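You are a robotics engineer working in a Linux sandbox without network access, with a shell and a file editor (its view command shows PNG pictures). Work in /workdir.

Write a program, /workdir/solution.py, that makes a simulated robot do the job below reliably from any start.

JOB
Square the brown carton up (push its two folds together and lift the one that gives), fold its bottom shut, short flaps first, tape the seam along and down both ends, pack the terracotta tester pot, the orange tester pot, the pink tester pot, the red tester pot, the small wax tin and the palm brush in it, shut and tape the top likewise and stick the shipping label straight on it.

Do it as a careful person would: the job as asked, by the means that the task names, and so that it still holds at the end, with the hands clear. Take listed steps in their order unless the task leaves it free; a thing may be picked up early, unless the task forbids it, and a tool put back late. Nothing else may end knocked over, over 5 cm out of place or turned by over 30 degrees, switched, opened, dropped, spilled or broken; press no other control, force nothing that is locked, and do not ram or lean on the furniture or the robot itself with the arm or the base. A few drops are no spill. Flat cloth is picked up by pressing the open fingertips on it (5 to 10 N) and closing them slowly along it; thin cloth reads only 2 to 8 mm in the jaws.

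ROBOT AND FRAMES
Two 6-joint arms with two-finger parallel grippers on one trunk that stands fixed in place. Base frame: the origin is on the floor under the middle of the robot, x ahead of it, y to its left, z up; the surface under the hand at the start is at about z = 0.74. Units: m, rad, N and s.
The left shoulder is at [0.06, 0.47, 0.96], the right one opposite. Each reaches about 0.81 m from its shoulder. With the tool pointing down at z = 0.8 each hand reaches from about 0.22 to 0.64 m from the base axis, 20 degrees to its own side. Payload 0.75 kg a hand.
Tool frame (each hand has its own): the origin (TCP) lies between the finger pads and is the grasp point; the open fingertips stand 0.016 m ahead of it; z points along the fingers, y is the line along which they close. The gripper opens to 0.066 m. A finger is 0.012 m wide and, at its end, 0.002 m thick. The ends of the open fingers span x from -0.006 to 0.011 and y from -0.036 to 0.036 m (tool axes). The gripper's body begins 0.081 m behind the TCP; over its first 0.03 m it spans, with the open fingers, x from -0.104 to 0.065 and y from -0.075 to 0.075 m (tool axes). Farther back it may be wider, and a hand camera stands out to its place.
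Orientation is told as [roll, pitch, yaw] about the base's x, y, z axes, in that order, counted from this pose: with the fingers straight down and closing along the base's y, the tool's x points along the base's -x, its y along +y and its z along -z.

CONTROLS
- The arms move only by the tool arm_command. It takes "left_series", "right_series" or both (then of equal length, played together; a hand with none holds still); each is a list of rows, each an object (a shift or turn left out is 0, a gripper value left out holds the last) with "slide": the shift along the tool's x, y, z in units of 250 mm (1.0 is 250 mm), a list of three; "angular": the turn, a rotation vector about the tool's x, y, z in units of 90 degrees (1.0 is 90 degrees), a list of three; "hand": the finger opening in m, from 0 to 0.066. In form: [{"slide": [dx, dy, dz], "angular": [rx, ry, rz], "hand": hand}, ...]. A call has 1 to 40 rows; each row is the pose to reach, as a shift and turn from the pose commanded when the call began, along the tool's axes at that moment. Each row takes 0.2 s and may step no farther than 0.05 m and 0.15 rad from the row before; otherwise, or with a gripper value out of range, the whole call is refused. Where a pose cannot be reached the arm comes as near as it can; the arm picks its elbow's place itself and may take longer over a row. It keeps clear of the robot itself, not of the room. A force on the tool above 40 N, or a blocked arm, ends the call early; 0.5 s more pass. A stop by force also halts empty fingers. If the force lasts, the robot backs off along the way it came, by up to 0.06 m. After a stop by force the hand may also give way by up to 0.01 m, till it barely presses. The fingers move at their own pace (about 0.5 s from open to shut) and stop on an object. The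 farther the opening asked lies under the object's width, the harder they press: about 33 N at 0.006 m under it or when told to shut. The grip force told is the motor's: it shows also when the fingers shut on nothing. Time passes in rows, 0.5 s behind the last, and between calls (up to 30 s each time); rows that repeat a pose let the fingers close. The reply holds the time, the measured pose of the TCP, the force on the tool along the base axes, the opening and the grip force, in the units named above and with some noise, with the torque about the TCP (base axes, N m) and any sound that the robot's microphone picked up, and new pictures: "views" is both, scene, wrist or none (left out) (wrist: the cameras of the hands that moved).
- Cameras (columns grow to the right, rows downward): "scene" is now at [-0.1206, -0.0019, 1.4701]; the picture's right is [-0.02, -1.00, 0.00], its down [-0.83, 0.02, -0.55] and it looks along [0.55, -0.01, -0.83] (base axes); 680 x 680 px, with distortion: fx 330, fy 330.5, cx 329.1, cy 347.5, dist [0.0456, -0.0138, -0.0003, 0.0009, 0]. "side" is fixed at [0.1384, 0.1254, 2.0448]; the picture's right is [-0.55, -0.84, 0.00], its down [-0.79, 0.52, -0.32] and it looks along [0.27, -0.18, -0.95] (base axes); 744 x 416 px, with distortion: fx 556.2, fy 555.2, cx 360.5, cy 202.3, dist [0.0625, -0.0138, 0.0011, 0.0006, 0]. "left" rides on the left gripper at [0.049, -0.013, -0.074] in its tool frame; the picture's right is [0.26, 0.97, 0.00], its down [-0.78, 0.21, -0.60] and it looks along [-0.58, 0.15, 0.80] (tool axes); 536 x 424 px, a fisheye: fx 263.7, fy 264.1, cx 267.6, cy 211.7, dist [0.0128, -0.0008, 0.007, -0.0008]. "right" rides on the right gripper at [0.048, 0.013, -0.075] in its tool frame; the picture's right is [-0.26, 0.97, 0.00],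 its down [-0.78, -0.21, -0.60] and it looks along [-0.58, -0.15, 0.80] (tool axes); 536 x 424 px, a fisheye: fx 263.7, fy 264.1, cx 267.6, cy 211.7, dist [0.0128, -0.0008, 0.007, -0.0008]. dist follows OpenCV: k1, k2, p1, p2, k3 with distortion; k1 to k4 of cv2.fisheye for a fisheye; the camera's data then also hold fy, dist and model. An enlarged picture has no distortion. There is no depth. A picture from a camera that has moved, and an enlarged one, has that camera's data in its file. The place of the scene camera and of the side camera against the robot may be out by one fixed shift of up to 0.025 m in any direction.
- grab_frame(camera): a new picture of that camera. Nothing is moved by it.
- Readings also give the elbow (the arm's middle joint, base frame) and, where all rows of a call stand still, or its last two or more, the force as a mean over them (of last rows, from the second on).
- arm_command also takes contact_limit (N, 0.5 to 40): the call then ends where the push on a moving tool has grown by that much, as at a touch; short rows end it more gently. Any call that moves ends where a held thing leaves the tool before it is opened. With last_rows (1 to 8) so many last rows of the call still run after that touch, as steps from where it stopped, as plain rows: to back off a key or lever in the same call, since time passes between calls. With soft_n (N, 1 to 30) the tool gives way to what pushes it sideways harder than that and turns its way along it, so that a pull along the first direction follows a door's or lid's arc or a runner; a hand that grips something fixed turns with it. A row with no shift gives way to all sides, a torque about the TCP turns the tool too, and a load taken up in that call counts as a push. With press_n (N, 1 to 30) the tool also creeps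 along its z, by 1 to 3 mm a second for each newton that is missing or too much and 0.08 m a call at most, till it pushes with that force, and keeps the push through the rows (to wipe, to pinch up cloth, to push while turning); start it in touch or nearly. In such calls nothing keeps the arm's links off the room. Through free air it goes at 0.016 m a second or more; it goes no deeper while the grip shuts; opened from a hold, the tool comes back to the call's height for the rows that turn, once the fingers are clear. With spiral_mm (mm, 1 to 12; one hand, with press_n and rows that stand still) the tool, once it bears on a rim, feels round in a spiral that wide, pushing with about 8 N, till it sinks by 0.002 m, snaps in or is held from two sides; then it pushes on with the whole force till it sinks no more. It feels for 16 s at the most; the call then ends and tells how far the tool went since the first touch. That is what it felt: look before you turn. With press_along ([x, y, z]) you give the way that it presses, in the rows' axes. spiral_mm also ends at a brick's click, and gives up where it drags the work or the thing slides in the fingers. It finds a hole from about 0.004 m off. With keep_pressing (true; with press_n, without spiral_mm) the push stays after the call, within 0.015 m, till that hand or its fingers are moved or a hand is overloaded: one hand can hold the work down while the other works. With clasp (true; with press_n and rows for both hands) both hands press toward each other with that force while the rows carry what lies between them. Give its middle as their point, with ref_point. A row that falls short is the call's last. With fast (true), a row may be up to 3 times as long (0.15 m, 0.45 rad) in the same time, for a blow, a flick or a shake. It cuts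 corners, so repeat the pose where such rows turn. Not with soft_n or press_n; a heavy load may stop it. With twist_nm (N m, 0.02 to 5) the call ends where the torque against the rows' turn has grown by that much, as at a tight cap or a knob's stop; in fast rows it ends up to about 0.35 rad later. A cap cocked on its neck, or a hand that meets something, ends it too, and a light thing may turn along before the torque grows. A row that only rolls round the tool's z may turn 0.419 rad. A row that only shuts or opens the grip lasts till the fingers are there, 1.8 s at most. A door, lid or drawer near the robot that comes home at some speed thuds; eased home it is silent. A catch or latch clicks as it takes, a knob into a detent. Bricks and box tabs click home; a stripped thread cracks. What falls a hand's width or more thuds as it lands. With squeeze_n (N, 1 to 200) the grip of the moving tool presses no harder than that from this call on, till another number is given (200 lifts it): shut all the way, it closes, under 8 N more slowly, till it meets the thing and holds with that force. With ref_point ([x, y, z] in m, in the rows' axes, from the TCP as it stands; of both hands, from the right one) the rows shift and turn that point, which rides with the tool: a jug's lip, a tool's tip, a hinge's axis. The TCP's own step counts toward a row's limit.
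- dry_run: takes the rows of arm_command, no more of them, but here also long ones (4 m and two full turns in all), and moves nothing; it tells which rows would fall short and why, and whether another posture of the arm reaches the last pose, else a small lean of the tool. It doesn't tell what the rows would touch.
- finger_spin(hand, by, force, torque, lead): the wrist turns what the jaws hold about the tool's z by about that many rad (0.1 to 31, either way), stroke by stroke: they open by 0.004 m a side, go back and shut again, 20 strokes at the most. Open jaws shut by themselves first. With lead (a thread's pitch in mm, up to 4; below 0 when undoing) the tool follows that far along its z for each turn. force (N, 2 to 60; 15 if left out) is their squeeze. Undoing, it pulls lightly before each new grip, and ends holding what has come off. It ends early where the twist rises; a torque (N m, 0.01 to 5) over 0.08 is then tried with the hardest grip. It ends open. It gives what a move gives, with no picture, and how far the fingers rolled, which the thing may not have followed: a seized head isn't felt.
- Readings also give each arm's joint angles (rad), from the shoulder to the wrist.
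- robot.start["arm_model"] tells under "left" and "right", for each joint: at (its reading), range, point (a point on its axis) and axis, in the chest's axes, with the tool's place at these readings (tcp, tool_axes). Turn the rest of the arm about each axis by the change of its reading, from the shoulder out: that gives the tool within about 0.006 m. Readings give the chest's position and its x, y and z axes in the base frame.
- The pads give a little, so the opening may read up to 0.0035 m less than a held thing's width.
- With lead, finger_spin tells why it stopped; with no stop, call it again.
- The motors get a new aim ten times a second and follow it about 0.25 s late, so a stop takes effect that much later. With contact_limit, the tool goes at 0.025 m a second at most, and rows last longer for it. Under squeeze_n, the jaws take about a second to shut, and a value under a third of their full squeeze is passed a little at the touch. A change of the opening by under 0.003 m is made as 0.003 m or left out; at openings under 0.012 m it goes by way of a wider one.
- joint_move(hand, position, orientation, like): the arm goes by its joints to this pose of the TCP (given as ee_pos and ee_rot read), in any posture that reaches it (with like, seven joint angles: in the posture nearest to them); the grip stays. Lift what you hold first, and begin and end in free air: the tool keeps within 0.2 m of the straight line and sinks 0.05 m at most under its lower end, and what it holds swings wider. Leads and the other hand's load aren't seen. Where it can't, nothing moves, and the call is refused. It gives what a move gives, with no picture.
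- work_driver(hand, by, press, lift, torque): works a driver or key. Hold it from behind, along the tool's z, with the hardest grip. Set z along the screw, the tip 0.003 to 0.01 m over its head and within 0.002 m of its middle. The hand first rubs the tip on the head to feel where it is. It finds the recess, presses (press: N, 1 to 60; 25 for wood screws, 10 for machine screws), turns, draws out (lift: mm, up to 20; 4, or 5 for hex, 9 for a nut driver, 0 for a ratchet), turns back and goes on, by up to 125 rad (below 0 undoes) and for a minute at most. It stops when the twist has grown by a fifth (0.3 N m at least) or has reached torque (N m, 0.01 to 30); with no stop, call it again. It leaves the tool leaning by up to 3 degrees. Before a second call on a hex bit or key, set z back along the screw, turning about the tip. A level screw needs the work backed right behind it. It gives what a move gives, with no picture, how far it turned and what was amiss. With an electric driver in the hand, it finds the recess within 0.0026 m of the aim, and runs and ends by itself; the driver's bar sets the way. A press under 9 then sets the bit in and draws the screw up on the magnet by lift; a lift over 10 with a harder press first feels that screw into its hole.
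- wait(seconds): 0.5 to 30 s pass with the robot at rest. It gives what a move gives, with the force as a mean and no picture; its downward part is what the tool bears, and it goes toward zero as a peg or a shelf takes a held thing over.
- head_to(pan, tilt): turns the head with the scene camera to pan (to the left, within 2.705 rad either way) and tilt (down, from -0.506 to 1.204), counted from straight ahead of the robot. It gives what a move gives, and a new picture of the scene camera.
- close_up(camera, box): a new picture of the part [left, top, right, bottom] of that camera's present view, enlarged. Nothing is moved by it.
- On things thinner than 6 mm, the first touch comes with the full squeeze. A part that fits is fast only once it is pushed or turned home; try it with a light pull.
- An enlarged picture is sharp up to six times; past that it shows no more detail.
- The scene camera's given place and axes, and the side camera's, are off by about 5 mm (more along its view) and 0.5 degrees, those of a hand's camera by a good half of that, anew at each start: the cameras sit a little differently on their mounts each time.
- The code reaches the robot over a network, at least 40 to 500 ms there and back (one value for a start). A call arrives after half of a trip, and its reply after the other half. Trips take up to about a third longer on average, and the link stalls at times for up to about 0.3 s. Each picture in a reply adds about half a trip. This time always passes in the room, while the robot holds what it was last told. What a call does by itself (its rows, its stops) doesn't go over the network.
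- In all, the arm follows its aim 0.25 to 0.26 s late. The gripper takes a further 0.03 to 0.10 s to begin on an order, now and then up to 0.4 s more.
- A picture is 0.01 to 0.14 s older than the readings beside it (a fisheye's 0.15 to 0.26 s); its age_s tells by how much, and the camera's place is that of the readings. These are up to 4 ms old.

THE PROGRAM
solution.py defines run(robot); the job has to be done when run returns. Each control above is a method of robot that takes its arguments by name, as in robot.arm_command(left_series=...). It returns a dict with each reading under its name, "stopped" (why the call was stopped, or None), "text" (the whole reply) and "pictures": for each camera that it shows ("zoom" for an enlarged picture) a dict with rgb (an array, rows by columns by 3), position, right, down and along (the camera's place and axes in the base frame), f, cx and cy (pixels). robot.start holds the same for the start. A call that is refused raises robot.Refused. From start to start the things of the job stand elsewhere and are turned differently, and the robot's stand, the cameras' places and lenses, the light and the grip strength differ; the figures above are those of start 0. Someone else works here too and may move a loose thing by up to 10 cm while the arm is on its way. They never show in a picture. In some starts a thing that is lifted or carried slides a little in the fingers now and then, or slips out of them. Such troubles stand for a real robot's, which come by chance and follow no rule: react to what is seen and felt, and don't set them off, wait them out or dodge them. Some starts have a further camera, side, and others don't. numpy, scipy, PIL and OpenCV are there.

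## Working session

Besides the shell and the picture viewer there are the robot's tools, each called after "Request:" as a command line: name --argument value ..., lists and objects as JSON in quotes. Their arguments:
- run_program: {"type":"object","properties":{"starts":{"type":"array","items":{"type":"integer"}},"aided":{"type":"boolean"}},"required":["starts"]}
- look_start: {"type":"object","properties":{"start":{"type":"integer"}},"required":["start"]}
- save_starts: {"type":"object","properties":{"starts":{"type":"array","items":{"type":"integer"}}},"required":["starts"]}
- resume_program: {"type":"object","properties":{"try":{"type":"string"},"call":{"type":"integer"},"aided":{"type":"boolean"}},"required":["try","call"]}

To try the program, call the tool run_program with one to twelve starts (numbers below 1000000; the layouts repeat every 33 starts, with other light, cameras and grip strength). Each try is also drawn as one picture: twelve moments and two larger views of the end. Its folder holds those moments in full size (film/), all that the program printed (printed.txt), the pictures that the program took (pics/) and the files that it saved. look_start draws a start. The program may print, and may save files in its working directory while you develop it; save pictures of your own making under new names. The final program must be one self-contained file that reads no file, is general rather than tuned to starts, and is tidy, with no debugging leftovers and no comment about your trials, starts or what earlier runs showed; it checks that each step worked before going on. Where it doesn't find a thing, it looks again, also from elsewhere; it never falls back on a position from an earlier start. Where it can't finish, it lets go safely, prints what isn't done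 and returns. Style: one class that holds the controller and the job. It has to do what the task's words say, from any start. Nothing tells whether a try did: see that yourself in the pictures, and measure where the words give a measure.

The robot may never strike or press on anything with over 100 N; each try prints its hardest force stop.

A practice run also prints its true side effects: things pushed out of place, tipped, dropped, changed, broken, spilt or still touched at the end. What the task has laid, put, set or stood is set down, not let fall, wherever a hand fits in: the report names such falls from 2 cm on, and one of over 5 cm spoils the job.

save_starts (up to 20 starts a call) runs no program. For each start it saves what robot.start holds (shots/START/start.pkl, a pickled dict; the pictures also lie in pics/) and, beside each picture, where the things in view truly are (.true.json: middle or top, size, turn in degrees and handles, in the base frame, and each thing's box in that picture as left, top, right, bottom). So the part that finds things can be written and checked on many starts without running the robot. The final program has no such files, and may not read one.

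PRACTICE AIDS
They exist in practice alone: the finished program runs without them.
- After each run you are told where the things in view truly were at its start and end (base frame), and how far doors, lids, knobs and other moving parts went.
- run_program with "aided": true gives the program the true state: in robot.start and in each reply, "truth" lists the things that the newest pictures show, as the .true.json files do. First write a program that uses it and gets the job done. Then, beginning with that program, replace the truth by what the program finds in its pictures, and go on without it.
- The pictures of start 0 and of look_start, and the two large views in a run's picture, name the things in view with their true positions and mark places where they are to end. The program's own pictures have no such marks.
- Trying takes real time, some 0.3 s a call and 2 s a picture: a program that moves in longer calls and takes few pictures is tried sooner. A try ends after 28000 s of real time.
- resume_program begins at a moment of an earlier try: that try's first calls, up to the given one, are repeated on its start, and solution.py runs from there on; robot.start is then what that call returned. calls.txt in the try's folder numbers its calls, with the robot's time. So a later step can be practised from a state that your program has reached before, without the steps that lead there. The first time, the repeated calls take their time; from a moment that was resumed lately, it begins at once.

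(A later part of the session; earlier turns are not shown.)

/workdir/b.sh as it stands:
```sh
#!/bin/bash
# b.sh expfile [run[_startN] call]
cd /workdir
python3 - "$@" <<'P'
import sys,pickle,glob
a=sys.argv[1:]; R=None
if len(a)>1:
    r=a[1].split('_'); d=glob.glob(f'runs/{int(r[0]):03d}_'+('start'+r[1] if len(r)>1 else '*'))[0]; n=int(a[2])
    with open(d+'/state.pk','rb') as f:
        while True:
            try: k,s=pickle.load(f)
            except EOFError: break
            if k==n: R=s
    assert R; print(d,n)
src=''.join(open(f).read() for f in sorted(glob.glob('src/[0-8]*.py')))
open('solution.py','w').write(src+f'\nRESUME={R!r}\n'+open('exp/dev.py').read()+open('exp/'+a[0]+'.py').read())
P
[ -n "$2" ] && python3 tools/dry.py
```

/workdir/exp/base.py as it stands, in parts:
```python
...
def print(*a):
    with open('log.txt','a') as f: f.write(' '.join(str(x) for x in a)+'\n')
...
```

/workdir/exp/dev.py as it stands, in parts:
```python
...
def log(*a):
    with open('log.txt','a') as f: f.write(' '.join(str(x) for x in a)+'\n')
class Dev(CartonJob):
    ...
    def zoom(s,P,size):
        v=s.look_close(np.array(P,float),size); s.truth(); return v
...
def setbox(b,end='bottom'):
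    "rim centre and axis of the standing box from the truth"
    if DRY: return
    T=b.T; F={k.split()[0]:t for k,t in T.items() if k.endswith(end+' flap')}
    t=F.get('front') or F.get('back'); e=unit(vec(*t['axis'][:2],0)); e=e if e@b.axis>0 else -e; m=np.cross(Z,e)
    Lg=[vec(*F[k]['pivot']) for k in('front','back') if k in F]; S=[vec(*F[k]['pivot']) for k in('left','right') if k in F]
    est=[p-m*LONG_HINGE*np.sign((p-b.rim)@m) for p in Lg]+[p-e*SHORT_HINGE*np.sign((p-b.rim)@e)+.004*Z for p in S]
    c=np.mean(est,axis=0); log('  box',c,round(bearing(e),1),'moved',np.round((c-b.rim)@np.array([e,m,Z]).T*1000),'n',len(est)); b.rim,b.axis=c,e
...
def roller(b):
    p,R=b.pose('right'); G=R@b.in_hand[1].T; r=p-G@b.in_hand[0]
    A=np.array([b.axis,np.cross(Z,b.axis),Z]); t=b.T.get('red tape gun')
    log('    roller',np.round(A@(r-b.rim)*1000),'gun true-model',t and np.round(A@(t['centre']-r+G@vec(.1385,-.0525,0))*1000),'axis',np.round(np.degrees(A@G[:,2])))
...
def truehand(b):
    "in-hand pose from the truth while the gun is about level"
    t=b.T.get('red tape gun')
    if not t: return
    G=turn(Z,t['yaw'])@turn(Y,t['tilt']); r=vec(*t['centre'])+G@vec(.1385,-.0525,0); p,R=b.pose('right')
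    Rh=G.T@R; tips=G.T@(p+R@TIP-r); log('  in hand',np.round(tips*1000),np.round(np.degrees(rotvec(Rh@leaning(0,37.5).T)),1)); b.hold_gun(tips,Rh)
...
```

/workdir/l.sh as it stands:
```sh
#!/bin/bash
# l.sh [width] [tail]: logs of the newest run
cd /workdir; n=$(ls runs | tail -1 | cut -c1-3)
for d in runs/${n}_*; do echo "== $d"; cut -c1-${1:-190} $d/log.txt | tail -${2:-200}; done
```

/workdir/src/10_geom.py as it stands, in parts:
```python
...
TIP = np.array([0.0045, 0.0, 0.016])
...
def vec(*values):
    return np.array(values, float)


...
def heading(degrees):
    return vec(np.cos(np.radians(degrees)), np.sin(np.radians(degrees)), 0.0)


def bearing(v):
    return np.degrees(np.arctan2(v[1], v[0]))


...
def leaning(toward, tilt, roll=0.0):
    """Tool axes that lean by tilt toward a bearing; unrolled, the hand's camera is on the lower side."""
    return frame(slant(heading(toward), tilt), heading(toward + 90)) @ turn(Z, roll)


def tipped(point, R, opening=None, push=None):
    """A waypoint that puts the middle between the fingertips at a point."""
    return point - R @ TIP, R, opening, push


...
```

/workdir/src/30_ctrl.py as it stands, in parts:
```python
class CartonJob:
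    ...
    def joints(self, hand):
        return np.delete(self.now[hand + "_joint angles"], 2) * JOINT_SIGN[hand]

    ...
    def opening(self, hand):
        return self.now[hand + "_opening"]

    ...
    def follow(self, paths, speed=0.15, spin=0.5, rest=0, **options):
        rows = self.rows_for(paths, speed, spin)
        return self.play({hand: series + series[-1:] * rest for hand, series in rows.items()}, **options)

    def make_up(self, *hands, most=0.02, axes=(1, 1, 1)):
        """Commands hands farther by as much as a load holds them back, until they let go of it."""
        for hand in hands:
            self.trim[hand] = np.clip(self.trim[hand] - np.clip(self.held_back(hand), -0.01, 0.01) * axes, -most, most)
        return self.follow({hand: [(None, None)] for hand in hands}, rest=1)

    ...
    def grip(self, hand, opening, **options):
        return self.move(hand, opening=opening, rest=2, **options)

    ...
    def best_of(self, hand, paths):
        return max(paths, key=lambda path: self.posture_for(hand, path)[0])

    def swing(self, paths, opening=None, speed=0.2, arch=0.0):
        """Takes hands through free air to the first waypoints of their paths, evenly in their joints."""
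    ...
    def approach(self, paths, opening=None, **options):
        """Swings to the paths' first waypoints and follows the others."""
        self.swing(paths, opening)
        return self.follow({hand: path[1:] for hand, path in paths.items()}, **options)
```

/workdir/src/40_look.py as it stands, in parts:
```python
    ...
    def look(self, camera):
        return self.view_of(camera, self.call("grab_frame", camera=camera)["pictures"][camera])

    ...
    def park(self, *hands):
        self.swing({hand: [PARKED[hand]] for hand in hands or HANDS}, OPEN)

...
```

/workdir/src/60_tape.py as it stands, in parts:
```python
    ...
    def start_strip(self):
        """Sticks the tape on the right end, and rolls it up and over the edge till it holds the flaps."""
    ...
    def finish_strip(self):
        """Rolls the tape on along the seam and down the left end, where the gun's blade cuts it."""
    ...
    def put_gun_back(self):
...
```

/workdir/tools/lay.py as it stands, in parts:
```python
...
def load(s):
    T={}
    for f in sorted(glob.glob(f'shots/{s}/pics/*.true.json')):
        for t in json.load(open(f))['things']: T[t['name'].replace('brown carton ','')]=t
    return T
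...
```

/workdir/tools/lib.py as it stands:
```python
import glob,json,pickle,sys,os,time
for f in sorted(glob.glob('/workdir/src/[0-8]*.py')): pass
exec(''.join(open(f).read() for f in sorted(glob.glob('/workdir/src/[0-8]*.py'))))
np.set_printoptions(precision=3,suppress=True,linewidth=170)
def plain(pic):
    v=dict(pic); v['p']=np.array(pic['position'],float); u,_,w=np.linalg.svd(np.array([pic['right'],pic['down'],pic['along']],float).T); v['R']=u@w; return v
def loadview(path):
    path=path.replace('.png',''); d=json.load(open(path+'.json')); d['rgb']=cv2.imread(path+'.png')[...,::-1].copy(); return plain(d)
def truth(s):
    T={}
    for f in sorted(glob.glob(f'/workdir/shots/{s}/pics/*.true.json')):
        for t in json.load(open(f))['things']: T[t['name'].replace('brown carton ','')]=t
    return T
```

```bash
cd /workdir && python3 tools/m.py last -k zoom -c 4 -s 390 && ./l.sh 160
```

```text
runs/073_start22 10
== runs/073_start22
  @216 brown carton [0.468, -0.15, 0.792] y-59.0 t90 | red tape gun [0.518, -0.418, 0.769] y10.0 t0 | Bt=1 Bw=91 Rt=-0 Rw=89
  box [ 0.4   -0.194  0.843] -58.8 moved [2. 1. 0.] n 2
  @224 brown carton [0.47, -0.152, 0.792] y-60.0 t90 | Bt=1 Bw=91 Fb=90 Ft=0 Lt=99 Rb=90 Rt=98
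  box [ 0.4   -0.194  0.843] -60.1 moved [0. 0. 0.] n 4
  @235 brown carton [0.47, -0.152, 0.792] y-60.0 t90 | Bb=90 Bt=89 Bw=91 Ft=90 Lt=90 Lw=89 Rt=90
  box [ 0.4   -0.194  0.843] -60.1 moved [0. 0. 0.] n 4
  @241 brown carton [0.471, -0.151, 0.792] y-60.0 t90 | Bt=90 Bw=91 Ft=90 Lb=90 Lt=90 Lw=89 Rt=90
  box [ 0.401 -0.194  0.843] -60.1 moved [0. 1. 0.] n 4
  @242 brown carton [0.471, -0.151, 0.792] y-60.0 t90 | Bt=90 Bw=91 Ft=90 Lb=90 Lt=90 Lw=89 Rt=90
#250 t=564 r tip=[ 0.474 -0.442  0.815] d=[0 0 0] dR=[0 0 0] F=[1 0 1] o=0.0 g=23
    ["right hand out of reach, approached as far as the arm can: row 5 (row 5: the arm can't take that pose from this posture; short by 0.023 m and 0.052 rad)",
  @251 brown carton [0.471, -0.151, 0.792] y-60.0 t90 | red tape gun [0.506, -0.431, 0.769] y10.0 t0 | Bt=87 Bw=91 Ft=86 Lt=90 Lw=89 Rt=90
  in hand [-172.   47.   46.] [ 0.4  3.6 -0.1]
    roller [355.  85. -74.] gun true-model [-0. -0. -0.] axis [ 0.  0. 57.]
#252 t=574 r tip=[ 0.545 -0.532  0.957] d=[ 8 -1 10] dR=[ 1 -1 -1] F=[-6  4  0] o=0.0 g=23
#253 joints r by 0.02 in 0.9s [ 3 -1  3] [ 0.4 -0.2 -0.4] 
#254 t=576 r tip=[ 0.514 -0.48   0.878] d=[ 2 -1  1] dR=[0 0 0] F=[ 2 -2  2] o=0.0 g=24
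#255 t=577 r tip=[ 0.512 -0.478  0.875] d=[ 0  0 -2] dR=[0 0 0] F=[ 4 -2  1] o=0.0 g=23
#256 t=578 r tip=[ 0.496 -0.453  0.873] d=[-16  10  -3] dR=[0 1 2] F=[ 6 -4 -6] o=0.0 g=23
#257 t=582 r tip=[ 0.486 -0.431  0.961] d=[-9 11  0] dR=[1 1 1] F=[ 6 -3 -2] o=0.0 g=23
#258 t=583 r tip=[ 0.465 -0.403  0.977] d=[-13   2 -11] dR=[-1  1  2] F=[ 7 -2 -1] o=0.0 g=24
#259 t=586 r tip=[ 0.421 -0.332  0.991] d=[-11 -12 -18] dR=[-4  0  3] F=[6 0 0] o=0.0 g=23
  @260 brown carton [0.471, -0.151, 0.792] y-60.0 t90 | Bt=81 Bw=91 Ft=80 Lb=90 Lt=89 Lw=89 Rt=89
  box [ 0.401 -0.194  0.843] -60.1 moved [0. 0. 0.] n 4
#261 t=589 l tip=[ 0.379 -0.076  0.948] d=[ 3 -7 45] dR=[-5 -3  0] F=[ 5 -9 -2] o=50.4 g=0
#262 t=594 l tip=[ 0.425 -0.124  0.923] d=[  3 -12  50] dR=[-6 -3  0] F=[-9  9  2] o=50.4 g=0
#263 joints l by 0.06 in 0.9s [ 1 -4  6] [-0.9 -0.2 -0.3] 
#264 t=597 l tip=[ 0.441 -0.097  0.847] d=[20 16  1] dR=[ 2 -4  0] F=[ 5  1 19] o=10.3 g=0
#265 t=598 r tip=[ 0.425 -0.329  1.021] d=[-3  4  0] dR=[0 0 0] F=[-1  0 -6] o=0.0 g=24
#266 t=603 r tip=[ 0.369 -0.23   1.054] d=[0 0 0] dR=[0 0 0] F=[-2 -6 -3] o=0.0 g=24
#267 t=604 r tip=[ 0.374 -0.238  1.046] d=[1 1 2] dR=[0 0 0] F=[1 3 3] o=0.0 g=24
#268 t=606 r tip=[ 0.373 -0.238  1.043] d=[ 0  0 -1] dR=[0 0 0] F=[4 4 2] o=0.0 g=24
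#269 t=609 r tip=[ 0.31  -0.146  1.01 ] d=[-23  -1 -24] dR=[ 1  4 -2] F=[ 0 -6 -1] o=0.0 g=24
#270 t=613 r tip=[ 0.257 -0.05   0.988] d=[-19  -3 -25] dR=[ 1  4 -1] F=[ 1 -8 -1] o=0.0 g=24
#271 t=616 r tip=[ 0.245 -0.012  0.944] d=[  2 -30  -8] dR=[-3  1 -4] F=[ 1 -9  1] o=0.0 g=24
#272 t=618 r tip=[ 0.246 -0.014  0.904] d=[  1 -32  -9] dR=[-3  1 -4] F=[-1  3  3] o=0.0 g=23
#273 t=621 r tip=[ 0.277 -0.064  0.957] d=[ 10 -20  -1] dR=[-2  0 -2] F=[-1  9 -2] o=0.0 g=24
#274 t=625 r tip=[ 0.368 -0.231  1.101] d=[ 1 -2  1] dR=[ 0 -1  0] F=[2 5 2] o=0.0 g=24
#275 t=627 l tip=[ 0.426 -0.109  0.873] d=[5 3 0] dR=[0 0 0] F=[ 1 -1 -3] o=10.3 g=0
#276 t=633 l tip=[0.294 0.419 0.983] d=[-2 -1 -1] dR=[0 0 0] F=[ 5 -3  1] o=10.3 g=0
#277 joints l by 0.01 in 0.8s [-2  1  0] [0.1 0.2 0.2] 
#278 t=639 r tip=[ 0.432 -0.34   1.068] d=[-1  1  0] dR=[0 0 0] F=[-6  0 -4] o=0.0 g=23
  @279 brown carton [0.453, -0.154, 0.793] y-53.0 t90 | red tape gun [0.506, -0.431, 0.769] y10.0 t0 | Bt=52 Bw=91 Ft=52 Lt=88 Rt=88 Rw=89
  box [ 0.389 -0.204  0.843] -53.1 moved [  1. -16.   0.] n 4
  @296 brown carton [0.453, -0.154, 0.793] y-53.0 t90 | red tape gun [0.506, -0.431, 0.769] y10.0 t0 | Bt=52 Bw=91 Rt=88 Rw=89
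  box [ 0.389 -0.204  0.843] -53.1 moved [ 1. -0.  0.] n 2
```

View /workdir/tmp/m.png

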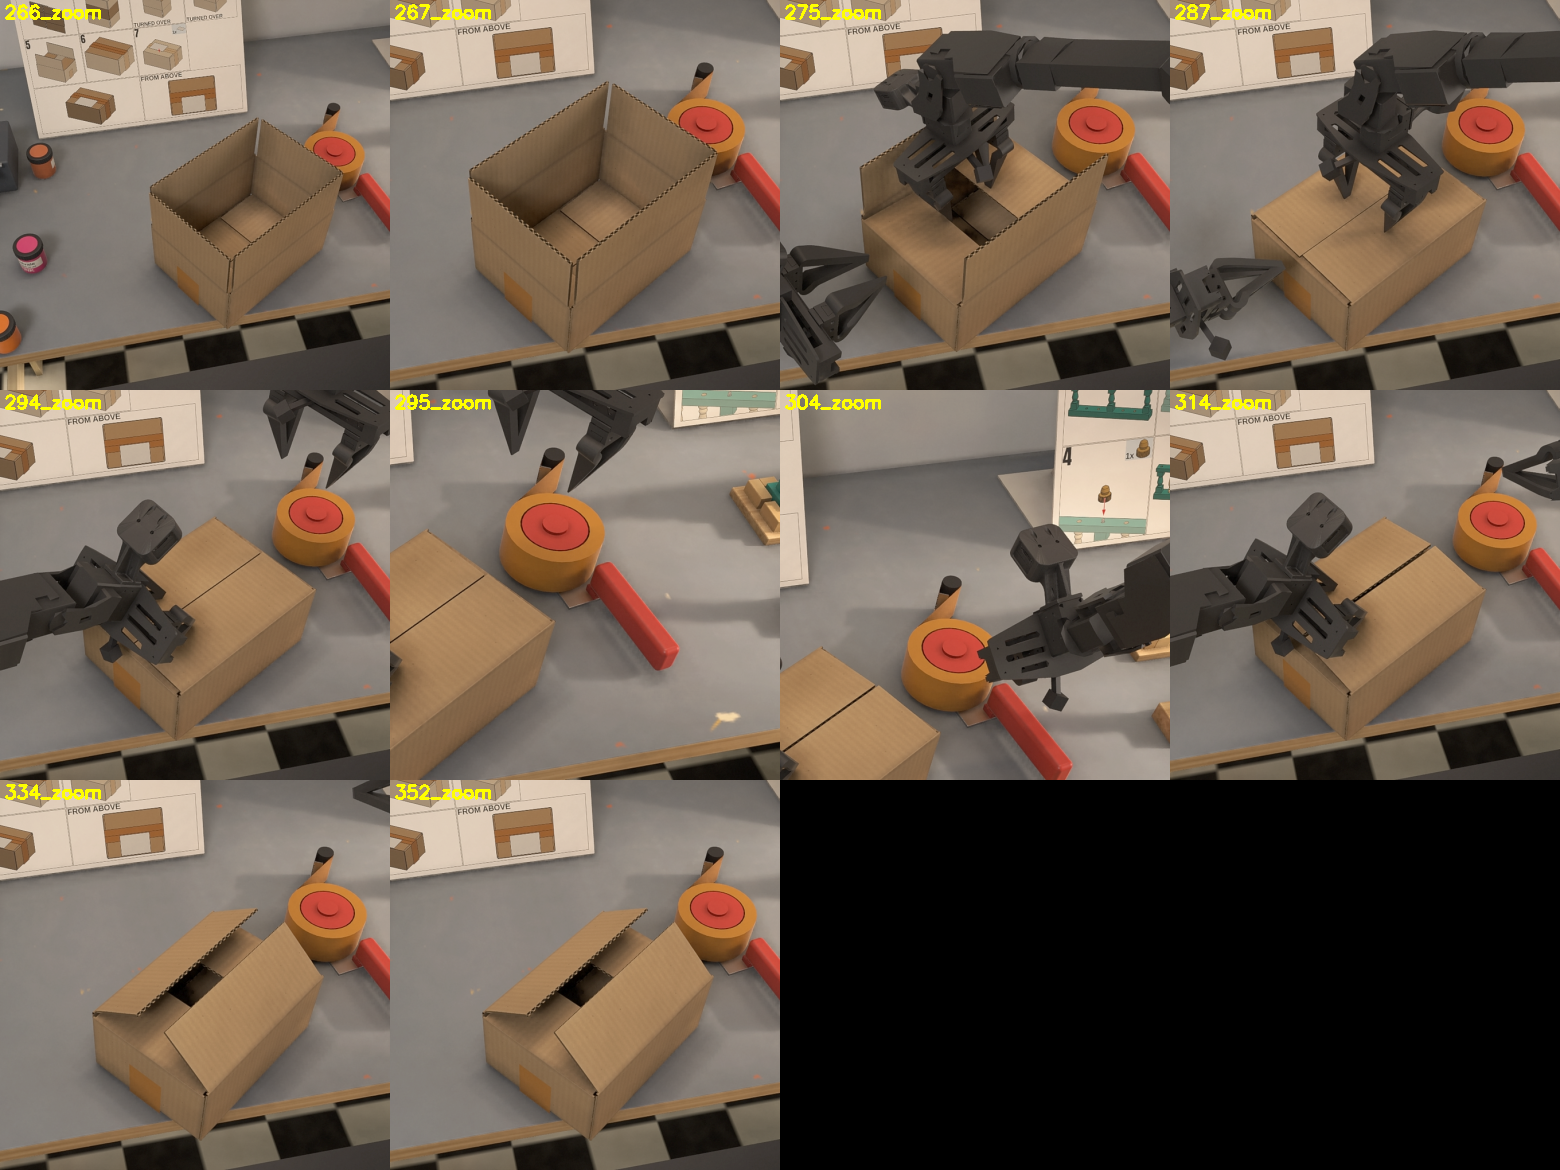

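```bash
cd /workdir && cat > tools/st.py <<'E'
"""st.py RUN a b hand: states between calls"""
import sys; sys.path.insert(0,'/workdir/tools')
from lib import *
d=glob.glob(f'runs/{int(sys.argv[1].split("_")[0]):03d}_'+('start'+sys.argv[1].split('_')[1] if '_' in sys.argv[1] else '*'))[0]; a,b=map(int,sys.argv[2:4]); h=sys.argv[4]
with open(d+'/state.pk','rb') as f:
    while True:
        try: k,s=pickle.load(f)
        except EOFError: break
        if a<=k<=b:
            s=pickle.loads(s); p,R=s['aim'][h]; print(k,p+R@TIP,s['q'][h],s['trim'][h])
E
python3 tools/st.py 73 242 251 right; sed -n '243,252p' runs/073_start22/calls.txt | cut -c1-200; python3 - <<'E'
import pickle,numpy as np
np.set_printoptions(precision=3,suppress=True,linewidth=170)
L=[]
with open('/workdir/runs/073_start22/joints.pk','rb') as f:
    while True:
        try: L.append(pickle.load(f))
        except EOFError: break
L=[l for l in L if l[0]=='right' and l[1]]
for l in L[12:24]: print(l[2],l[3],l[9][0],l[10][0],np.round(l[5]))
E
```

```text
242 [ 0.48  -0.333  0.943] [0.306 0.318 1.48  0.    1.344 1.355] [0. 0. 0.]
243 [ 0.476 -0.442  0.891] [ 0.031  0.041  2.161  0.174  0.426 -0.283] [0. 0. 0.]
244 [ 0.476 -0.442  0.891] [ 0.031  0.041  2.161  0.174  0.426 -0.283] [0. 0. 0.]
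245 [ 0.461 -0.445  0.797] [ 0.033  0.253  2.293  0.59   0.105 -0.711] [-0.    -0.001 -0.001]
246 [ 0.461 -0.445  0.797] [ 0.022  0.255  2.302  0.856  0.101 -0.986] [-0.    -0.001 -0.001]
247 [ 0.476 -0.442  0.751] [ 0.028  0.431  2.226  1.606  0.074 -1.735] [ 0.003 -0.002  0.   ]
248 [ 0.476 -0.442  0.751] [ 0.023  0.432  2.228  1.906  0.083 -2.039] [ 0.003 -0.002  0.   ]
249 [ 0.476 -0.442  0.751] [ 0.025  0.432  2.235  2.107  0.087 -2.239] [0. 0. 0.]
250 [ 0.474 -0.442  0.815] [ 0.023  0.222  2.294  1.157  0.097 -1.28 ] [0. 0. 0.]
251 [ 0.474 -0.442  0.815] [ 0.023  0.222  2.294  1.157  0.097 -1.28 ] [0. 0. 0.]
243 554.8 s arm_command
244 555.6 s joint_move
245 557.1 s arm_command
246 558.2 s arm_command
247 559.9 s arm_command
248 561.0 s arm_command
249 562.3 s arm_command
250 564.5 s arm_command
251 564.7 s close_up
252 573.5 s arm_command
[ 0.085  0.25   2.292  0.481  0.075 -0.668] [ 0.086  0.253  2.29   0.407  0.082 -0.592] [ 0.461 -0.429  0.816] [ 0.46  -0.429  0.815] [ 2. -1.  3.]
[ 0.064  0.252  2.301  0.747  0.071 -0.943] [ 0.072  0.257  2.297  0.639  0.079 -0.836] [ 0.459 -0.435  0.814] [ 0.458 -0.432  0.813] [ 1. -0.  2.]
[ 0.079  0.428  2.212  1.497  0.051 -1.692] [ 0.08   0.431  2.22   1.159  0.052 -1.356] [ 0.476 -0.427  0.77 ] [ 0.469 -0.427  0.765] [-5.  1.  5.]
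[ 0.065  0.43   2.228  1.797  0.061 -1.996] [ 0.066  0.435  2.22   1.553  0.059 -1.759] [ 0.472 -0.431  0.767] [ 0.472 -0.431  0.766] [-0.  1.  2.]
[ 0.072  0.43   2.234  1.998  0.065 -2.196] [ 0.066  0.436  2.224  1.672  0.061 -1.876] [ 0.471 -0.428  0.767] [ 0.471 -0.43   0.765] [2. 0. 0.]
[-0.51   0.472  1.707 -1.965 -1.368 -1.141] [-0.508  0.468  1.719 -1.951 -1.363 -1.143] [ 0.52  -0.52   0.944] [ 0.519 -0.518  0.944] [-6.  4.  0.]
[-0.426  0.513  1.974 -1.829 -1.244 -1.434] [-0.433  0.522  1.962 -1.845 -1.25  -1.421] [ 0.484 -0.461  0.874] [ 0.484 -0.465  0.872] [ 2. -2.  2.]
[-0.424  0.509  1.983 -1.825 -1.242 -1.443] [-0.431  0.524  1.974 -1.838 -1.243 -1.436] [ 0.482 -0.46   0.874] [ 0.482 -0.463  0.869] [ 4. -2.  1.]
[-0.384  0.468  2.039 -1.831 -1.24  -1.46 ] [-0.391  0.494  2.04  -1.833 -1.239 -1.463] [ 0.467 -0.438  0.878] [ 0.465 -0.44   0.868] [ 6. -4. -6.]
[-0.312  0.125  2.131 -1.887 -1.113 -1.333] [-0.316  0.148  2.135 -1.887 -1.11  -1.344] [ 0.457 -0.419  0.962] [ 0.456 -0.42   0.952] [ 6. -3. -2.]
[-0.197 -0.063  2.239 -1.933 -0.931 -1.368] [-0.204 -0.037  2.236 -1.93  -0.935 -1.368] [ 0.436 -0.392  0.978] [ 0.437 -0.395  0.97 ] [ 7. -2. -1.]
[ 0.125 -0.301  2.404 -1.95  -0.591 -1.281] [ 0.115 -0.284  2.402 -1.963 -0.602 -1.281] [ 0.393 -0.324  0.992] [ 0.393 -0.327  0.987] [ 6. -0. -0.]
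```

```bash
cd /workdir && cat > exp/e52.py <<'E'
def script(b):
    b.quiet=False; b.zoom(vec(.45,-.44,.8),.25); log(b.now['text']); log(b.opening('right'))
    b.look('right')
E
./b.sh e52 73 249; cat runs/073_start22/printed.txt | head
```

```text
runs/073_start22 249
DRY t=0 ok
```

Request:
resume_program --try "073_start22" --call 249 --aided true

```text
start 22: the program ran to its end; ended at 563 s after 2 calls; force stops 0; side effects: kit carton back top is still touched; kit carton front top is still touched; kit gun is still touched; picture: runs/074_start22/film.png
truly, at the start (base frame, m): brown carton middle [0.48, -0.005, 0.742], turned -90.0 degrees; terracotta tester pot middle [0.656, 0.117, 0.766], turned 44.0 degrees; brown carton inside top [0.435, -0.005, 0.823], turned -90.0 degrees; orange tester pot middle [0.316, 0.181, 0.766], turned 121.0 degrees; pink tester pot middle [0.449, 0.139, 0.766], turned -119.0 degrees; red tester pot middle [0.467, 0.268, 0.766], turned -69.0 degrees; small wax tin middle [0.548, 0.328, 0.754], turned -126.0 degrees; palm brush middle [0.35, 0.31, 0.771], turned 65.0 degrees; shipping label middle [0.64, 0.225, 0.815], turned -90.0 degrees; brown carton left bottom flap middle [0.393, 0.025, 0.748], turned to 0.0 degrees (shut 90.0, open 0.0); brown carton front bottom flap middle [0.389, -0.005, 0.742], turned to 0.0 degrees (shut 90.0, open 0.0); brown carton left wall middle [0.48, 0.025, 0.748], turned to 2.0 degrees (shut 90.0, open 0.0); brown carton back bottom flap middle [0.389, -0.165, 0.751], turned to 0.0 degrees (shut 90.0, open 0.0); brown carton back wall middle [0.48, -0.165, 0.751], turned to 178.0 degrees (shut 90.0, open 0.0); brown carton left top flap middle [0.567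, 0.025, 0.748], turned to 0.0 degrees (shut 90.0, open 0.0); brown carton front top flap middle [0.571, -0.005, 0.742], turned to 0.0 degrees (shut 90.0, open 0.0)
truly, at the end (base frame, m): brown carton middle [0.471, -0.151, 0.792], turned -60.0 degrees; terracotta tester pot middle [0.656, 0.117, 0.766], turned 44.0 degrees; brown carton inside top [0.4, -0.192, 0.748], turned -60.0 degrees; orange tester pot middle [0.316, 0.181, 0.766], turned 121.0 degrees; pink tester pot middle [0.449, 0.139, 0.766], turned -119.0 degrees; red tester pot middle [0.467, 0.268, 0.766], turned -69.0 degrees; small wax tin middle [0.548, 0.328, 0.754], turned -126.0 degrees; palm brush middle [0.35, 0.31, 0.771], turned 65.0 degrees; shipping label middle [0.64, 0.225, 0.815], turned -90.0 degrees; brown carton left top flap middle [0.366, -0.132, 0.839], turned to 90.0 degrees (shut 90.0, open 0.0); brown carton front top flap middle [0.436, -0.172, 0.843], turned to 90.3 degrees (shut 90.0, open 0.0); brown carton back top flap middle [0.366, -0.216, 0.843], turned to 90.3 degrees (shut 90.0, open 0.0); red tape gun middle [0.518, -0.42, 0.769], turned 11.0 degrees; brown carton left wall middle [0.345, -0.097, 0.792], turned to 88.8 degrees (shut 90.0, open 0.0); brown carton right top flap middle [0.436, -0.256, 0.839], turned to 90.0 degrees (shut 90.0, open 0.0); brown carton back wall middle [0.331, -0.236, 0.792], turned to 91.2 degrees (shut 90.0, open 0.0)
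truly, parts that move: brown carton left bottom flap turns from 90 (shut) to 0 (open) degrees: 0 at the start, 0 to 89.9 on the way, 89.7 at the end; brown carton front bottom flap turns from 90 (shut) to 0 (open) degrees: 0 at the start, 0 to 90.1 on the way, 90.1 at the end; brown carton left wall turns from 90 (shut) to 0 (open) degrees: 2 at the start, 2 to 88.8 on the way, 88.8 at the end; brown carton back bottom flap turns from 90 (shut) to 0 (open) degrees: 0 at the start, 0 to 90.1 on the way, 90.1 at the end; brown carton back wall turns from 90 (shut) to 0 (open) degrees: 178 at the start, 91.2 to 178 on the way, 91.2 at the end; brown carton left top flap turns from 90 (shut) to 0 (open) degrees: 0 at the start, 0 to 100.1 on the way, 90 at the end; brown carton front top flap turns from 90 (shut) to 0 (open) degrees: 0 at the start, 0 to 90.3 on the way, 90.3 at the end; brown carton back top flap turns from 90 (shut) to 0 (open) degrees: 1.3 at the start, -0.4 to 90.3 on the way, 90.3 at the end
```

```bash
cd /workdir && python3 tools/m.py last -k zoom,right -c 3 -s 500 && ./l.sh 160
```

```text
runs/074_start22 2
== runs/074_start22
  @250 brown carton [0.471, -0.151, 0.792] y-60.0 t90 | red tape gun [0.518, -0.42, 0.769] y11.0 t0 | Bt=90 Bw=91 Ft=90 Lt=90 Lw=89 Rt=90
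time_s: 562.3
left_ee_pos: [0.3818, -0.1535, 0.8592]
left_ee_rot: [-0.019, -0.867, -1.066]
left_force: [-0.9, 1.7, 16.4]
left_moment: [-0.2, -0.08, 0.04]
left_opening: 0.0504
left_grasp_force: 0.0
left_joint angles: [1.096, 0.895, 0.0, 1.061, -0.01, 0.318, 0.028]
left_elbow: [0.184, 0.2291, 1.1009]
right_ee_pos: [0.4713, -0.4303, 0.7649]
right_ee_rot: [-0.048, -0.49, 0.298]
right_force: [1.7, 0.7, 1.4]
right_moment: [-0.29, -0.04, -0.04]
right_opening: 0.0217
right_grasp_force: 33.4
right_joint angles: [0.066, 0.436, 0.0, 2.224, 1.672, 0.061, -1.876]
right_elbow: [0.2399, -0.458, 1.2071]
right joints allow a turn about the tool's z of: [5.236, -1.222]
chest position: [-0.0001, 0.0002, 0.9601]
chest axes: [[1.0, 0.0, 0.0002], [0.0, 1.0, -0.0001], [-0.0002, 0.0001, 1.0]]
head pan, tilt: [-0.201, 0.901]
0.0217
```

View /workdir/tmp/m.png

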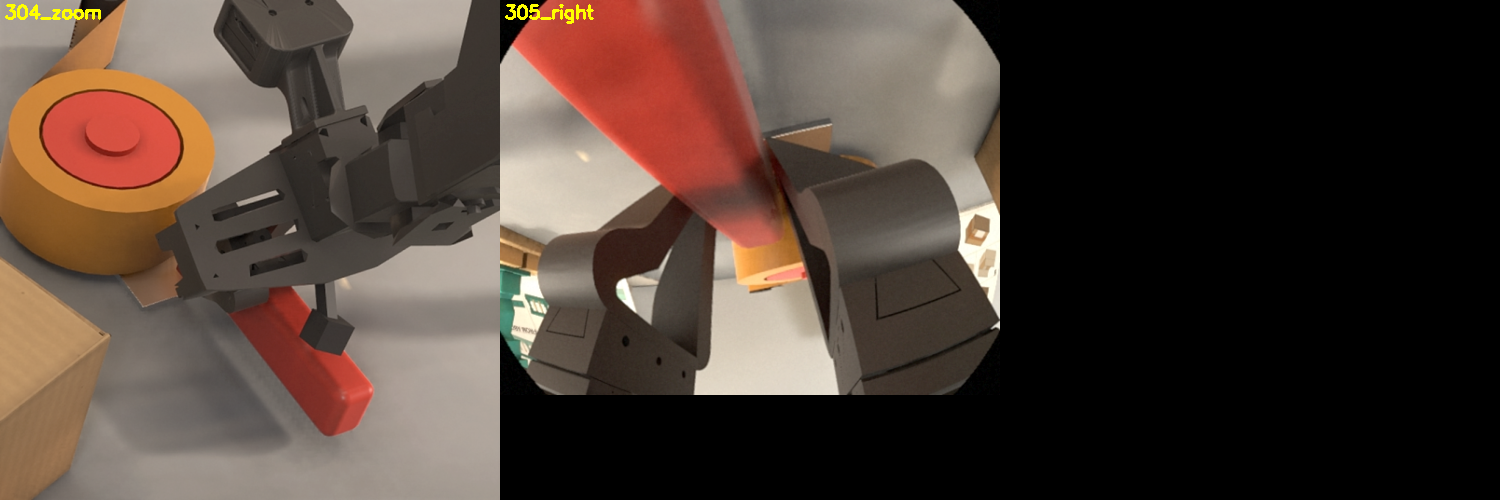

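```bash
cd /workdir && cat > exp/e52.py <<'E'
def script(b):
    b.quiet=False; p,R=b.aim['right']; W=(vec(.40,-.19,.86),.45)
    b.swing({'right':[(p+.16*Z,R)]},speed=.08)
    b.zoom(vec(.5,-.4,.92),.4); truehand(b); roller(b)
    if b.opening('right')<.01: return
    b.start_strip(); b.zoom(*W); setbox(b,'top')
    b.finish_strip(); b.zoom(*W); setbox(b,'top'); b.quiet=True
    b.put_gun_back(); b.park(); b.zoom(*W); setbox(b,'top')
E
./b.sh e52 73 249
```

```text
runs/073_start22 249
DRY t=113 ok
```

Request:
resume_program --try "073_start22" --call 249 --aided true

```text
start 22: the program ran to its end; ended at 683 s after 49 calls; force stops 0; side effects: none; picture: runs/075_start22/film.png
truly, at the start (base frame, m): brown carton middle [0.48, -0.005, 0.742], turned -90.0 degrees; terracotta tester pot middle [0.656, 0.117, 0.766], turned 44.0 degrees; brown carton inside top [0.435, -0.005, 0.823], turned -90.0 degrees; orange tester pot middle [0.316, 0.181, 0.766], turned 121.0 degrees; pink tester pot middle [0.449, 0.139, 0.766], turned -119.0 degrees; red tester pot middle [0.467, 0.268, 0.766], turned -69.0 degrees; small wax tin middle [0.548, 0.328, 0.754], turned -126.0 degrees; palm brush middle [0.35, 0.31, 0.771], turned 65.0 degrees; shipping label middle [0.64, 0.225, 0.815], turned -90.0 degrees; brown carton left bottom flap middle [0.393, 0.025, 0.748], turned to 0.0 degrees (shut 90.0, open 0.0); brown carton front bottom flap middle [0.389, -0.005, 0.742], turned to 0.0 degrees (shut 90.0, open 0.0); brown carton left wall middle [0.48, 0.025, 0.748], turned to 2.0 degrees (shut 90.0, open 0.0); brown carton back bottom flap middle [0.389, -0.165, 0.751], turned to 0.0 degrees (shut 90.0, open 0.0); brown carton back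 wall middle [0.48, -0.165, 0.751], turned to 178.0 degrees (shut 90.0, open 0.0); brown carton left top flap middle [0.567, 0.025, 0.748], turned to 0.0 degrees (shut 90.0, open 0.0); brown carton front top flap middle [0.571, -0.005, 0.742], turned to 0.0 degrees (shut 90.0, open 0.0)
truly, at the end (base frame, m): brown carton middle [0.474, -0.153, 0.792], turned -59.0 degrees; terracotta tester pot middle [0.656, 0.117, 0.766], turned 44.0 degrees; orange tester pot middle [0.316, 0.181, 0.766], turned 121.0 degrees; pink tester pot middle [0.449, 0.139, 0.766], turned -119.0 degrees; red tester pot middle [0.467, 0.268, 0.766], turned -69.0 degrees; small wax tin middle [0.548, 0.328, 0.754], turned -126.0 degrees; palm brush middle [0.35, 0.31, 0.771], turned 65.0 degrees; shipping label middle [0.64, 0.225, 0.815], turned -90.0 degrees; spindle middle [0.415, -0.665, 0.808], turned -90.0 degrees; spindle middle [0.415, -0.725, 0.808], turned -90.0 degrees; brown carton right top flap middle [0.441, -0.258, 0.839], turned to 90.0 degrees (shut 90.0, open 0.0); brown carton back top flap middle [0.37, -0.22, 0.843], turned to 90.2 degrees (shut 90.0, open 0.0); brown carton back wall middle [0.336, -0.241, 0.792], turned to 91.2 degrees (shut 90.0, open 0.0); brown carton right wall middle [0.463, -0.293, 0.792], turned to 88.8 degrees (shut 90.0, open 0.0); red tape gun middle [0.515, -0.422, 0.769], turned 10.0 degrees; cracked spindle middle [0.57, -0.753, 0.818], turned -90.0 degrees
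truly, parts that move: brown carton left bottom flap turns from 90 (shut) to 0 (open) degrees: 0 at the start, 0 to 0 on the way, 0 at the end; brown carton front bottom flap turns from 90 (shut) to 0 (open) degrees: 0 at the start, 0 to 90 on the way, 90 at the end; brown carton left wall turns from 90 (shut) to 0 (open) degrees: 2 at the start, 2 to 88.8 on the way, 88.8 at the end; brown carton back bottom flap turns from 90 (shut) to 0 (open) degrees: 0 at the start, 0 to 90 on the way, 90 at the end; brown carton back wall turns from 90 (shut) to 0 (open) degrees: 178 at the start, 91.2 to 178 on the way, 91.2 at the end; brown carton left top flap turns from 90 (shut) to 0 (open) degrees: 0 at the start, 0 to 90 on the way, 90 at the end; brown carton front top flap turns from 90 (shut) to 0 (open) degrees: 0 at the start, 0 to 90.3 on the way, 90.3 at the end; brown carton back top flap turns from 90 (shut) to 0 (open) degrees: 90.3 at the start, 90.2 to 90.3 on the way, 90.2 at the end
```

```bash
cd /workdir && python3 tools/m.py last -k zoom,right -c 4 -s 390 && ./l.sh 160
```

```text
runs/075_start22 4
== runs/075_start22
#250 t=568 r tip=[ 0.472 -0.44   0.902] d=[ -4   5 -14] dR=[0 2 1] F=[  0   1 -11] o=21.7 g=33
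#251 joints r by 0.02 in 0.9s [-3  4 -9] [0.  1.1 0.6] 
  @252 brown carton [0.471, -0.151, 0.792] y-60.0 t90 | red tape gun [0.517, -0.416, 0.919] y11.0 t9 | Bt=90 Bw=91 Fb=90 Ft=90 Lt=90 Lw=89 Rt=90
  in hand [-183.   37.  -20.] [ 0.3 -0.4 -0.3]
    roller [345. 102.  54.] gun true-model [-0. -0. -0.] axis [ 3.  8. 57.]
#254 t=583 r tip=[ 0.598 -0.499  0.955] d=[-4 -1 -7] dR=[0 1 0] F=[-10   5  -3] o=21.7 g=33
#255 joints r by 0.01 in 0.8s [-3 -1 -7] [-0.3  0.7  0. ] 
#256 t=586 r tip=[ 0.569 -0.447  0.885] d=[-2 -1 -8] dR=[-1  1  0] F=[ 3 -1 -2] o=21.7 g=33
#257 t=587 r tip=[ 0.57  -0.447  0.891] d=[ 0 -1 -2] dR=[-1  1  0] F=[  0   0 -10] o=21.7 g=32
#258 t=588 r tip=[ 0.562 -0.429  0.894] d=[-5  3  4] dR=[0 1 1] F=[11 -4 -9] o=21.7 g=34
    ['heard: rip']
#259 t=591 r tip=[ 0.548 -0.398  0.981] d=[-4 12  8] dR=[1 2 0] F=[10 -2 -7] o=21.7 g=32
#260 t=593 r tip=[ 0.526 -0.367  1.   ] d=[-6  2 -1] dR=[-1  1  1] F=[ 9 -2 -3] o=21.7 g=33
#261 t=596 r tip=[ 0.482 -0.294  1.017] d=[ -1 -10  -4] dR=[-3 -1  2] F=[8 0 1] o=21.7 g=33
    ['heard: snap, rip, rip']
  @262 brown carton [0.471, -0.151, 0.792] y-60.0 t90 | red tape gun [0.47, -0.309, 0.975] y124.0 t89 | Bt=90 Bw=91 Fb=90 Ft=90 Lt=90 Lw=89 Rt=90
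  box [ 0.401 -0.193  0.843] -60.1 moved [-0.  0.  0.] n 4
#263 t=599 l tip=[ 0.377 -0.07   0.902] d=[ 1 -1 -1] dR=[0 0 0] F=[ 4 -9 -2] o=50.4 g=0
#264 t=603 l tip=[ 0.422 -0.112  0.874] d=[0 0 1] dR=[0 0 0] F=[-10   8   2] o=50.4 g=0
#265 joints l by 0.01 in 0.9s [-1 -1  1] [-0.3  0.2 -0.2] 
#266 t=606 l tip=[ 0.425 -0.107  0.846] d=[3 6 0] dR=[ 2 -4 -1] F=[-3  2 19] o=10.2 g=0
#267 t=607 r tip=[ 0.482 -0.291  1.036] d=[-4  1  1] dR=[0 1 0] F=[  1   0 -10] o=21.7 g=33
#268 t=613 r tip=[ 0.418 -0.186  1.055] d=[-3 -2 -6] dR=[0 1 0] F=[-5 -6 -6] o=21.7 g=33
#269 t=614 r tip=[ 0.424 -0.194  1.046] d=[-3 -1 -6] dR=[ 0  1 -1] F=[ 3  4 -1] o=21.7 g=33
#270 t=615 r tip=[ 0.427 -0.195  1.05 ] d=[ 0 -2 -1] dR=[0 1 0] F=[-4 -7 -5] o=21.7 g=33
#271 t=619 r tip=[ 0.368 -0.097  1.032] d=[-11   5  -4] dR=[ 2  3 -2] F=[ 0 -8  4] o=21.7 g=34
    ['heard: rip, rip, rip']
#272 t=623 r tip=[0.312 0.    1.001] d=[-10   2  -9] dR=[ 1  2 -1] F=[  0 -10   2] o=22.1 g=33
    ['heard: rip, rip']
#273 t=626 r tip=[0.285 0.051 0.957] d=[ 1 -3 10] dR=[-2  0  0] F=[-3 -5  2] o=21.9 g=34
#274 t=628 r tip=[0.275 0.06  0.933] d=[ 1  7 29] dR=[-2 -2  3] F=[-7 11 11] o=23.8 g=33
#275 t=631 r tip=[0.317 0.004 1.002] d=[18 10 43] dR=[-1 -5  3] F=[-4 12 13] o=22.6 g=34
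#276 t=635 r tip=[ 0.424 -0.184  1.106] d=[ 3 -1 -1] dR=[ 0  0 -1] F=[ 4  8 -2] o=21.9 g=34
    ['heard: snap']
#277 t=637 l tip=[ 0.423 -0.111  0.874] d=[1 1 1] dR=[0 0 0] F=[ 3 -3 -5] o=10.3 g=0
#278 t=642 l tip=[0.295 0.419 0.984] d=[-1 -1  0] dR=[0 0 0] F=[ 5 -2  1] o=10.3 g=0
#279 joints l by 0.01 in 0.8s [-1  0  0] [ 0.3 -0.  -0.2] 
#280 t=649 r tip=[ 0.485 -0.301  1.076] d=[-4  0 -6] dR=[0 1 0] F=[-7 -2 -7] o=21.7 g=33
  @281 brown carton [0.474, -0.153, 0.792] y-59.0 t90 | red tape gun [0.471, -0.316, 1.037] y133.0 t85 | Bt=90 Bw=91 Ft=90 Lt=90 Rb=90 Rt=90 Rw=89
  box [ 0.405 -0.197  0.843] -58.5 moved [5. 1. 0.] n 4
  @298 brown carton [0.474, -0.153, 0.792] y-59.0 t90 | red tape gun [0.515, -0.422, 0.769] y10.0 t0 | Bt=90 Bw=91 Rb=90 Rt=90 Rw=89
  box [ 0.405 -0.198  0.843] -58.5 moved [ 1. -0.  0.] n 2
```

View /workdir/tmp/m.png

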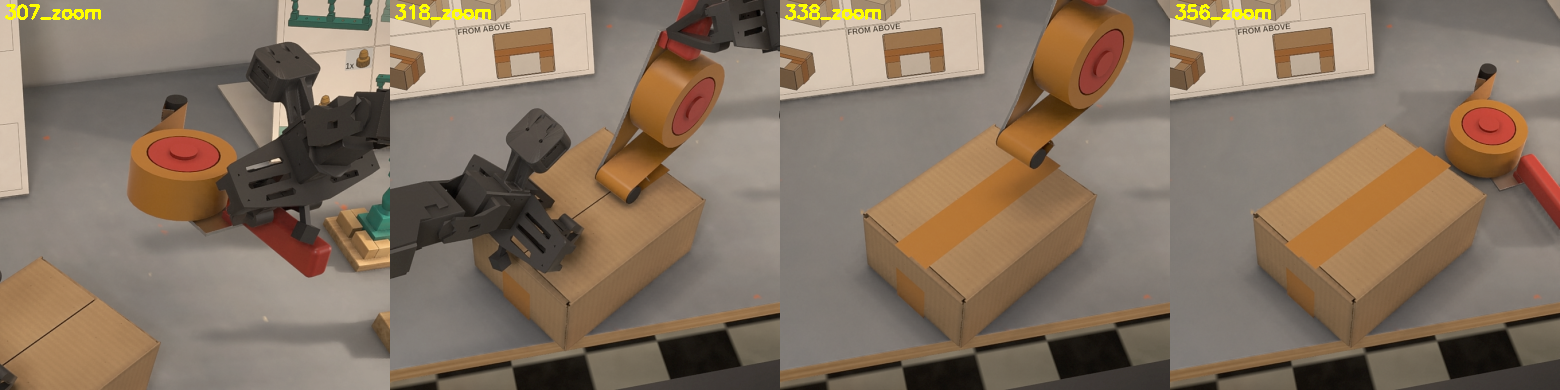

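```bash
cd /workdir
cat > exp/e53.py <<'E'
def lab(b):
    t=b.T.get('shipping label'); log('   label',t and {k:t[k] for k in('centre','yaw','tilt','foot_top_z','size')})
def script(b):
    b.quiet=False; E=vec(.583,.225,.815); d=heading(0)
    def at(x,z,tilt=78,o=None,roll=90): return tipped(E+x*d+z*Z,leaning(bearing(d),tilt,roll),o)
    path=b.best_of('left',[[at(-.06,.06,roll=r),at(-.025,.002,roll=r),at(.014,0,roll=r)] for r in (90,-90)])
    r=90 if np.allclose(path[0][1],at(0,0)[1]) else -90; log(r)
    b.approach({'left':path[:2]},.024); b.make_up('left'); b.look('left')
    b.follow({'left':path[2:]},speed=.04); b.make_up('left'); b.zoom(E,.2)
    b.grip('left',0.0); b.zoom(E,.2); lab(b)
    for x,z in((.014,.015),(.02,.04),(.02,.07),(-.02,.11)):
        b.follow({'left':[at(x,z,roll=r)]},speed=.04); b.zoom(E+vec(.03,0,.04),.25); lab(b)
    b.look('left')
E
./b.sh e53 75 298
```

```text
runs/075_start22 298
DRY t=19 ok
```

Request:
resume_program --try "075_start22" --call 298 --aided true

```text
start 22: the program ran to its end; ended at 705 s after 19 calls; force stops 0; side effects: kit label is still touched; picture: runs/076_start22/film.png
truly, at the start (base frame, m): brown carton middle [0.48, -0.005, 0.742], turned -90.0 degrees; terracotta tester pot middle [0.656, 0.117, 0.766], turned 44.0 degrees; brown carton inside top [0.435, -0.005, 0.823], turned -90.0 degrees; orange tester pot middle [0.316, 0.181, 0.766], turned 121.0 degrees; pink tester pot middle [0.449, 0.139, 0.766], turned -119.0 degrees; red tester pot middle [0.467, 0.268, 0.766], turned -69.0 degrees; small wax tin middle [0.548, 0.328, 0.754], turned -126.0 degrees; palm brush middle [0.35, 0.31, 0.771], turned 65.0 degrees; shipping label middle [0.64, 0.225, 0.815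], turned -90.0 degrees; brown carton left bottom flap middle [0.393, 0.025, 0.748], turned to 0.0 degrees (shut 90.0, open 0.0); brown carton front bottom flap middle [0.389, -0.005, 0.742], turned to 0.0 degrees (shut 90.0, open 0.0); brown carton left wall middle [0.48, 0.025, 0.748], turned to 2.0 degrees (shut 90.0, open 0.0); brown carton back bottom flap middle [0.389, -0.165, 0.751], turned to 0.0 degrees (shut 90.0, open 0.0); brown carton back wall middle [0.48, -0.165, 0.751], turned to 178.0 degrees (shut 90.0, open 0.0); brown carton left top flap middle [0.567, 0.025, 0.748], turned to 0.0 degrees (shut 90.0, open 0.0); brown carton front top flap middle [0.571, -0.005, 0.742], turned to 0.0 degrees (shut 90.0, open 0.0)
truly, at the end (base frame, m): brown carton middle [0.474, -0.153, 0.792], turned -59.0 degrees; terracotta tester pot middle [0.656, 0.117, 0.766], turned 44.0 degrees; orange tester pot middle [0.316, 0.181, 0.766], turned 121.0 degrees; pink tester pot middle [0.449, 0.139, 0.766], turned -119.0 degrees; red tester pot middle [0.467, 0.268, 0.766], turned -69.0 degrees; small wax tin middle [0.548, 0.328, 0.754], turned -126.0 degrees; palm brush middle [0.35, 0.31, 0.771], turned 65.0 degrees; shipping label middle [0.601, 0.226, 0.908], turned -90.0 degrees; label feeder middle [0.666, 0.225, 0.777], turned -90.0 degrees; spindle middle [0.415, -0.665, 0.808], turned -90.0 degrees; spindle middle [0.415, -0.725, 0.808], turned -90.0 degrees; brown carton right top flap middle [0.441, -0.258, 0.839], turned to 90.0 degrees (shut 90.0, open 0.0); brown carton back top flap middle [0.37, -0.22, 0.843], turned to 90.2 degrees (shut 90.0, open 0.0); brown carton back wall middle [0.336, -0.241, 0.792], turned to 91.2 degrees (shut 90.0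, open 0.0); brown carton right wall middle [0.463, -0.293, 0.792], turned to 88.8 degrees (shut 90.0, open 0.0); red tape gun middle [0.517, -0.421, 0.769], turned 10.0 degrees
truly, parts that move: brown carton left bottom flap turns from 90 (shut) to 0 (open) degrees: 0 at the start, 0 to 0 on the way, 0 at the end; brown carton front bottom flap turns from 90 (shut) to 0 (open) degrees: 0 at the start, 0 to 90 on the way, 90 at the end; brown carton left wall turns from 90 (shut) to 0 (open) degrees: 2 at the start, 2 to 88.8 on the way, 88.8 at the end; brown carton back bottom flap turns from 90 (shut) to 0 (open) degrees: 0 at the start, 0 to 90 on the way, 90 at the end; brown carton back wall turns from 90 (shut) to 0 (open) degrees: 178 at the start, 91.2 to 178 on the way, 91.2 at the end; brown carton left top flap turns from 90 (shut) to 0 (open) degrees: 0 at the start, 0 to 90 on the way, 90 at the end; brown carton front top flap turns from 90 (shut) to 0 (open) degrees: 0 at the start, 0 to 90.3 on the way, 90.3 at the end; brown carton back top flap turns from 90 (shut) to 0 (open) degrees: 90.3 at the start, 90.2 to 90.3 on the way, 90.2 at the end
```

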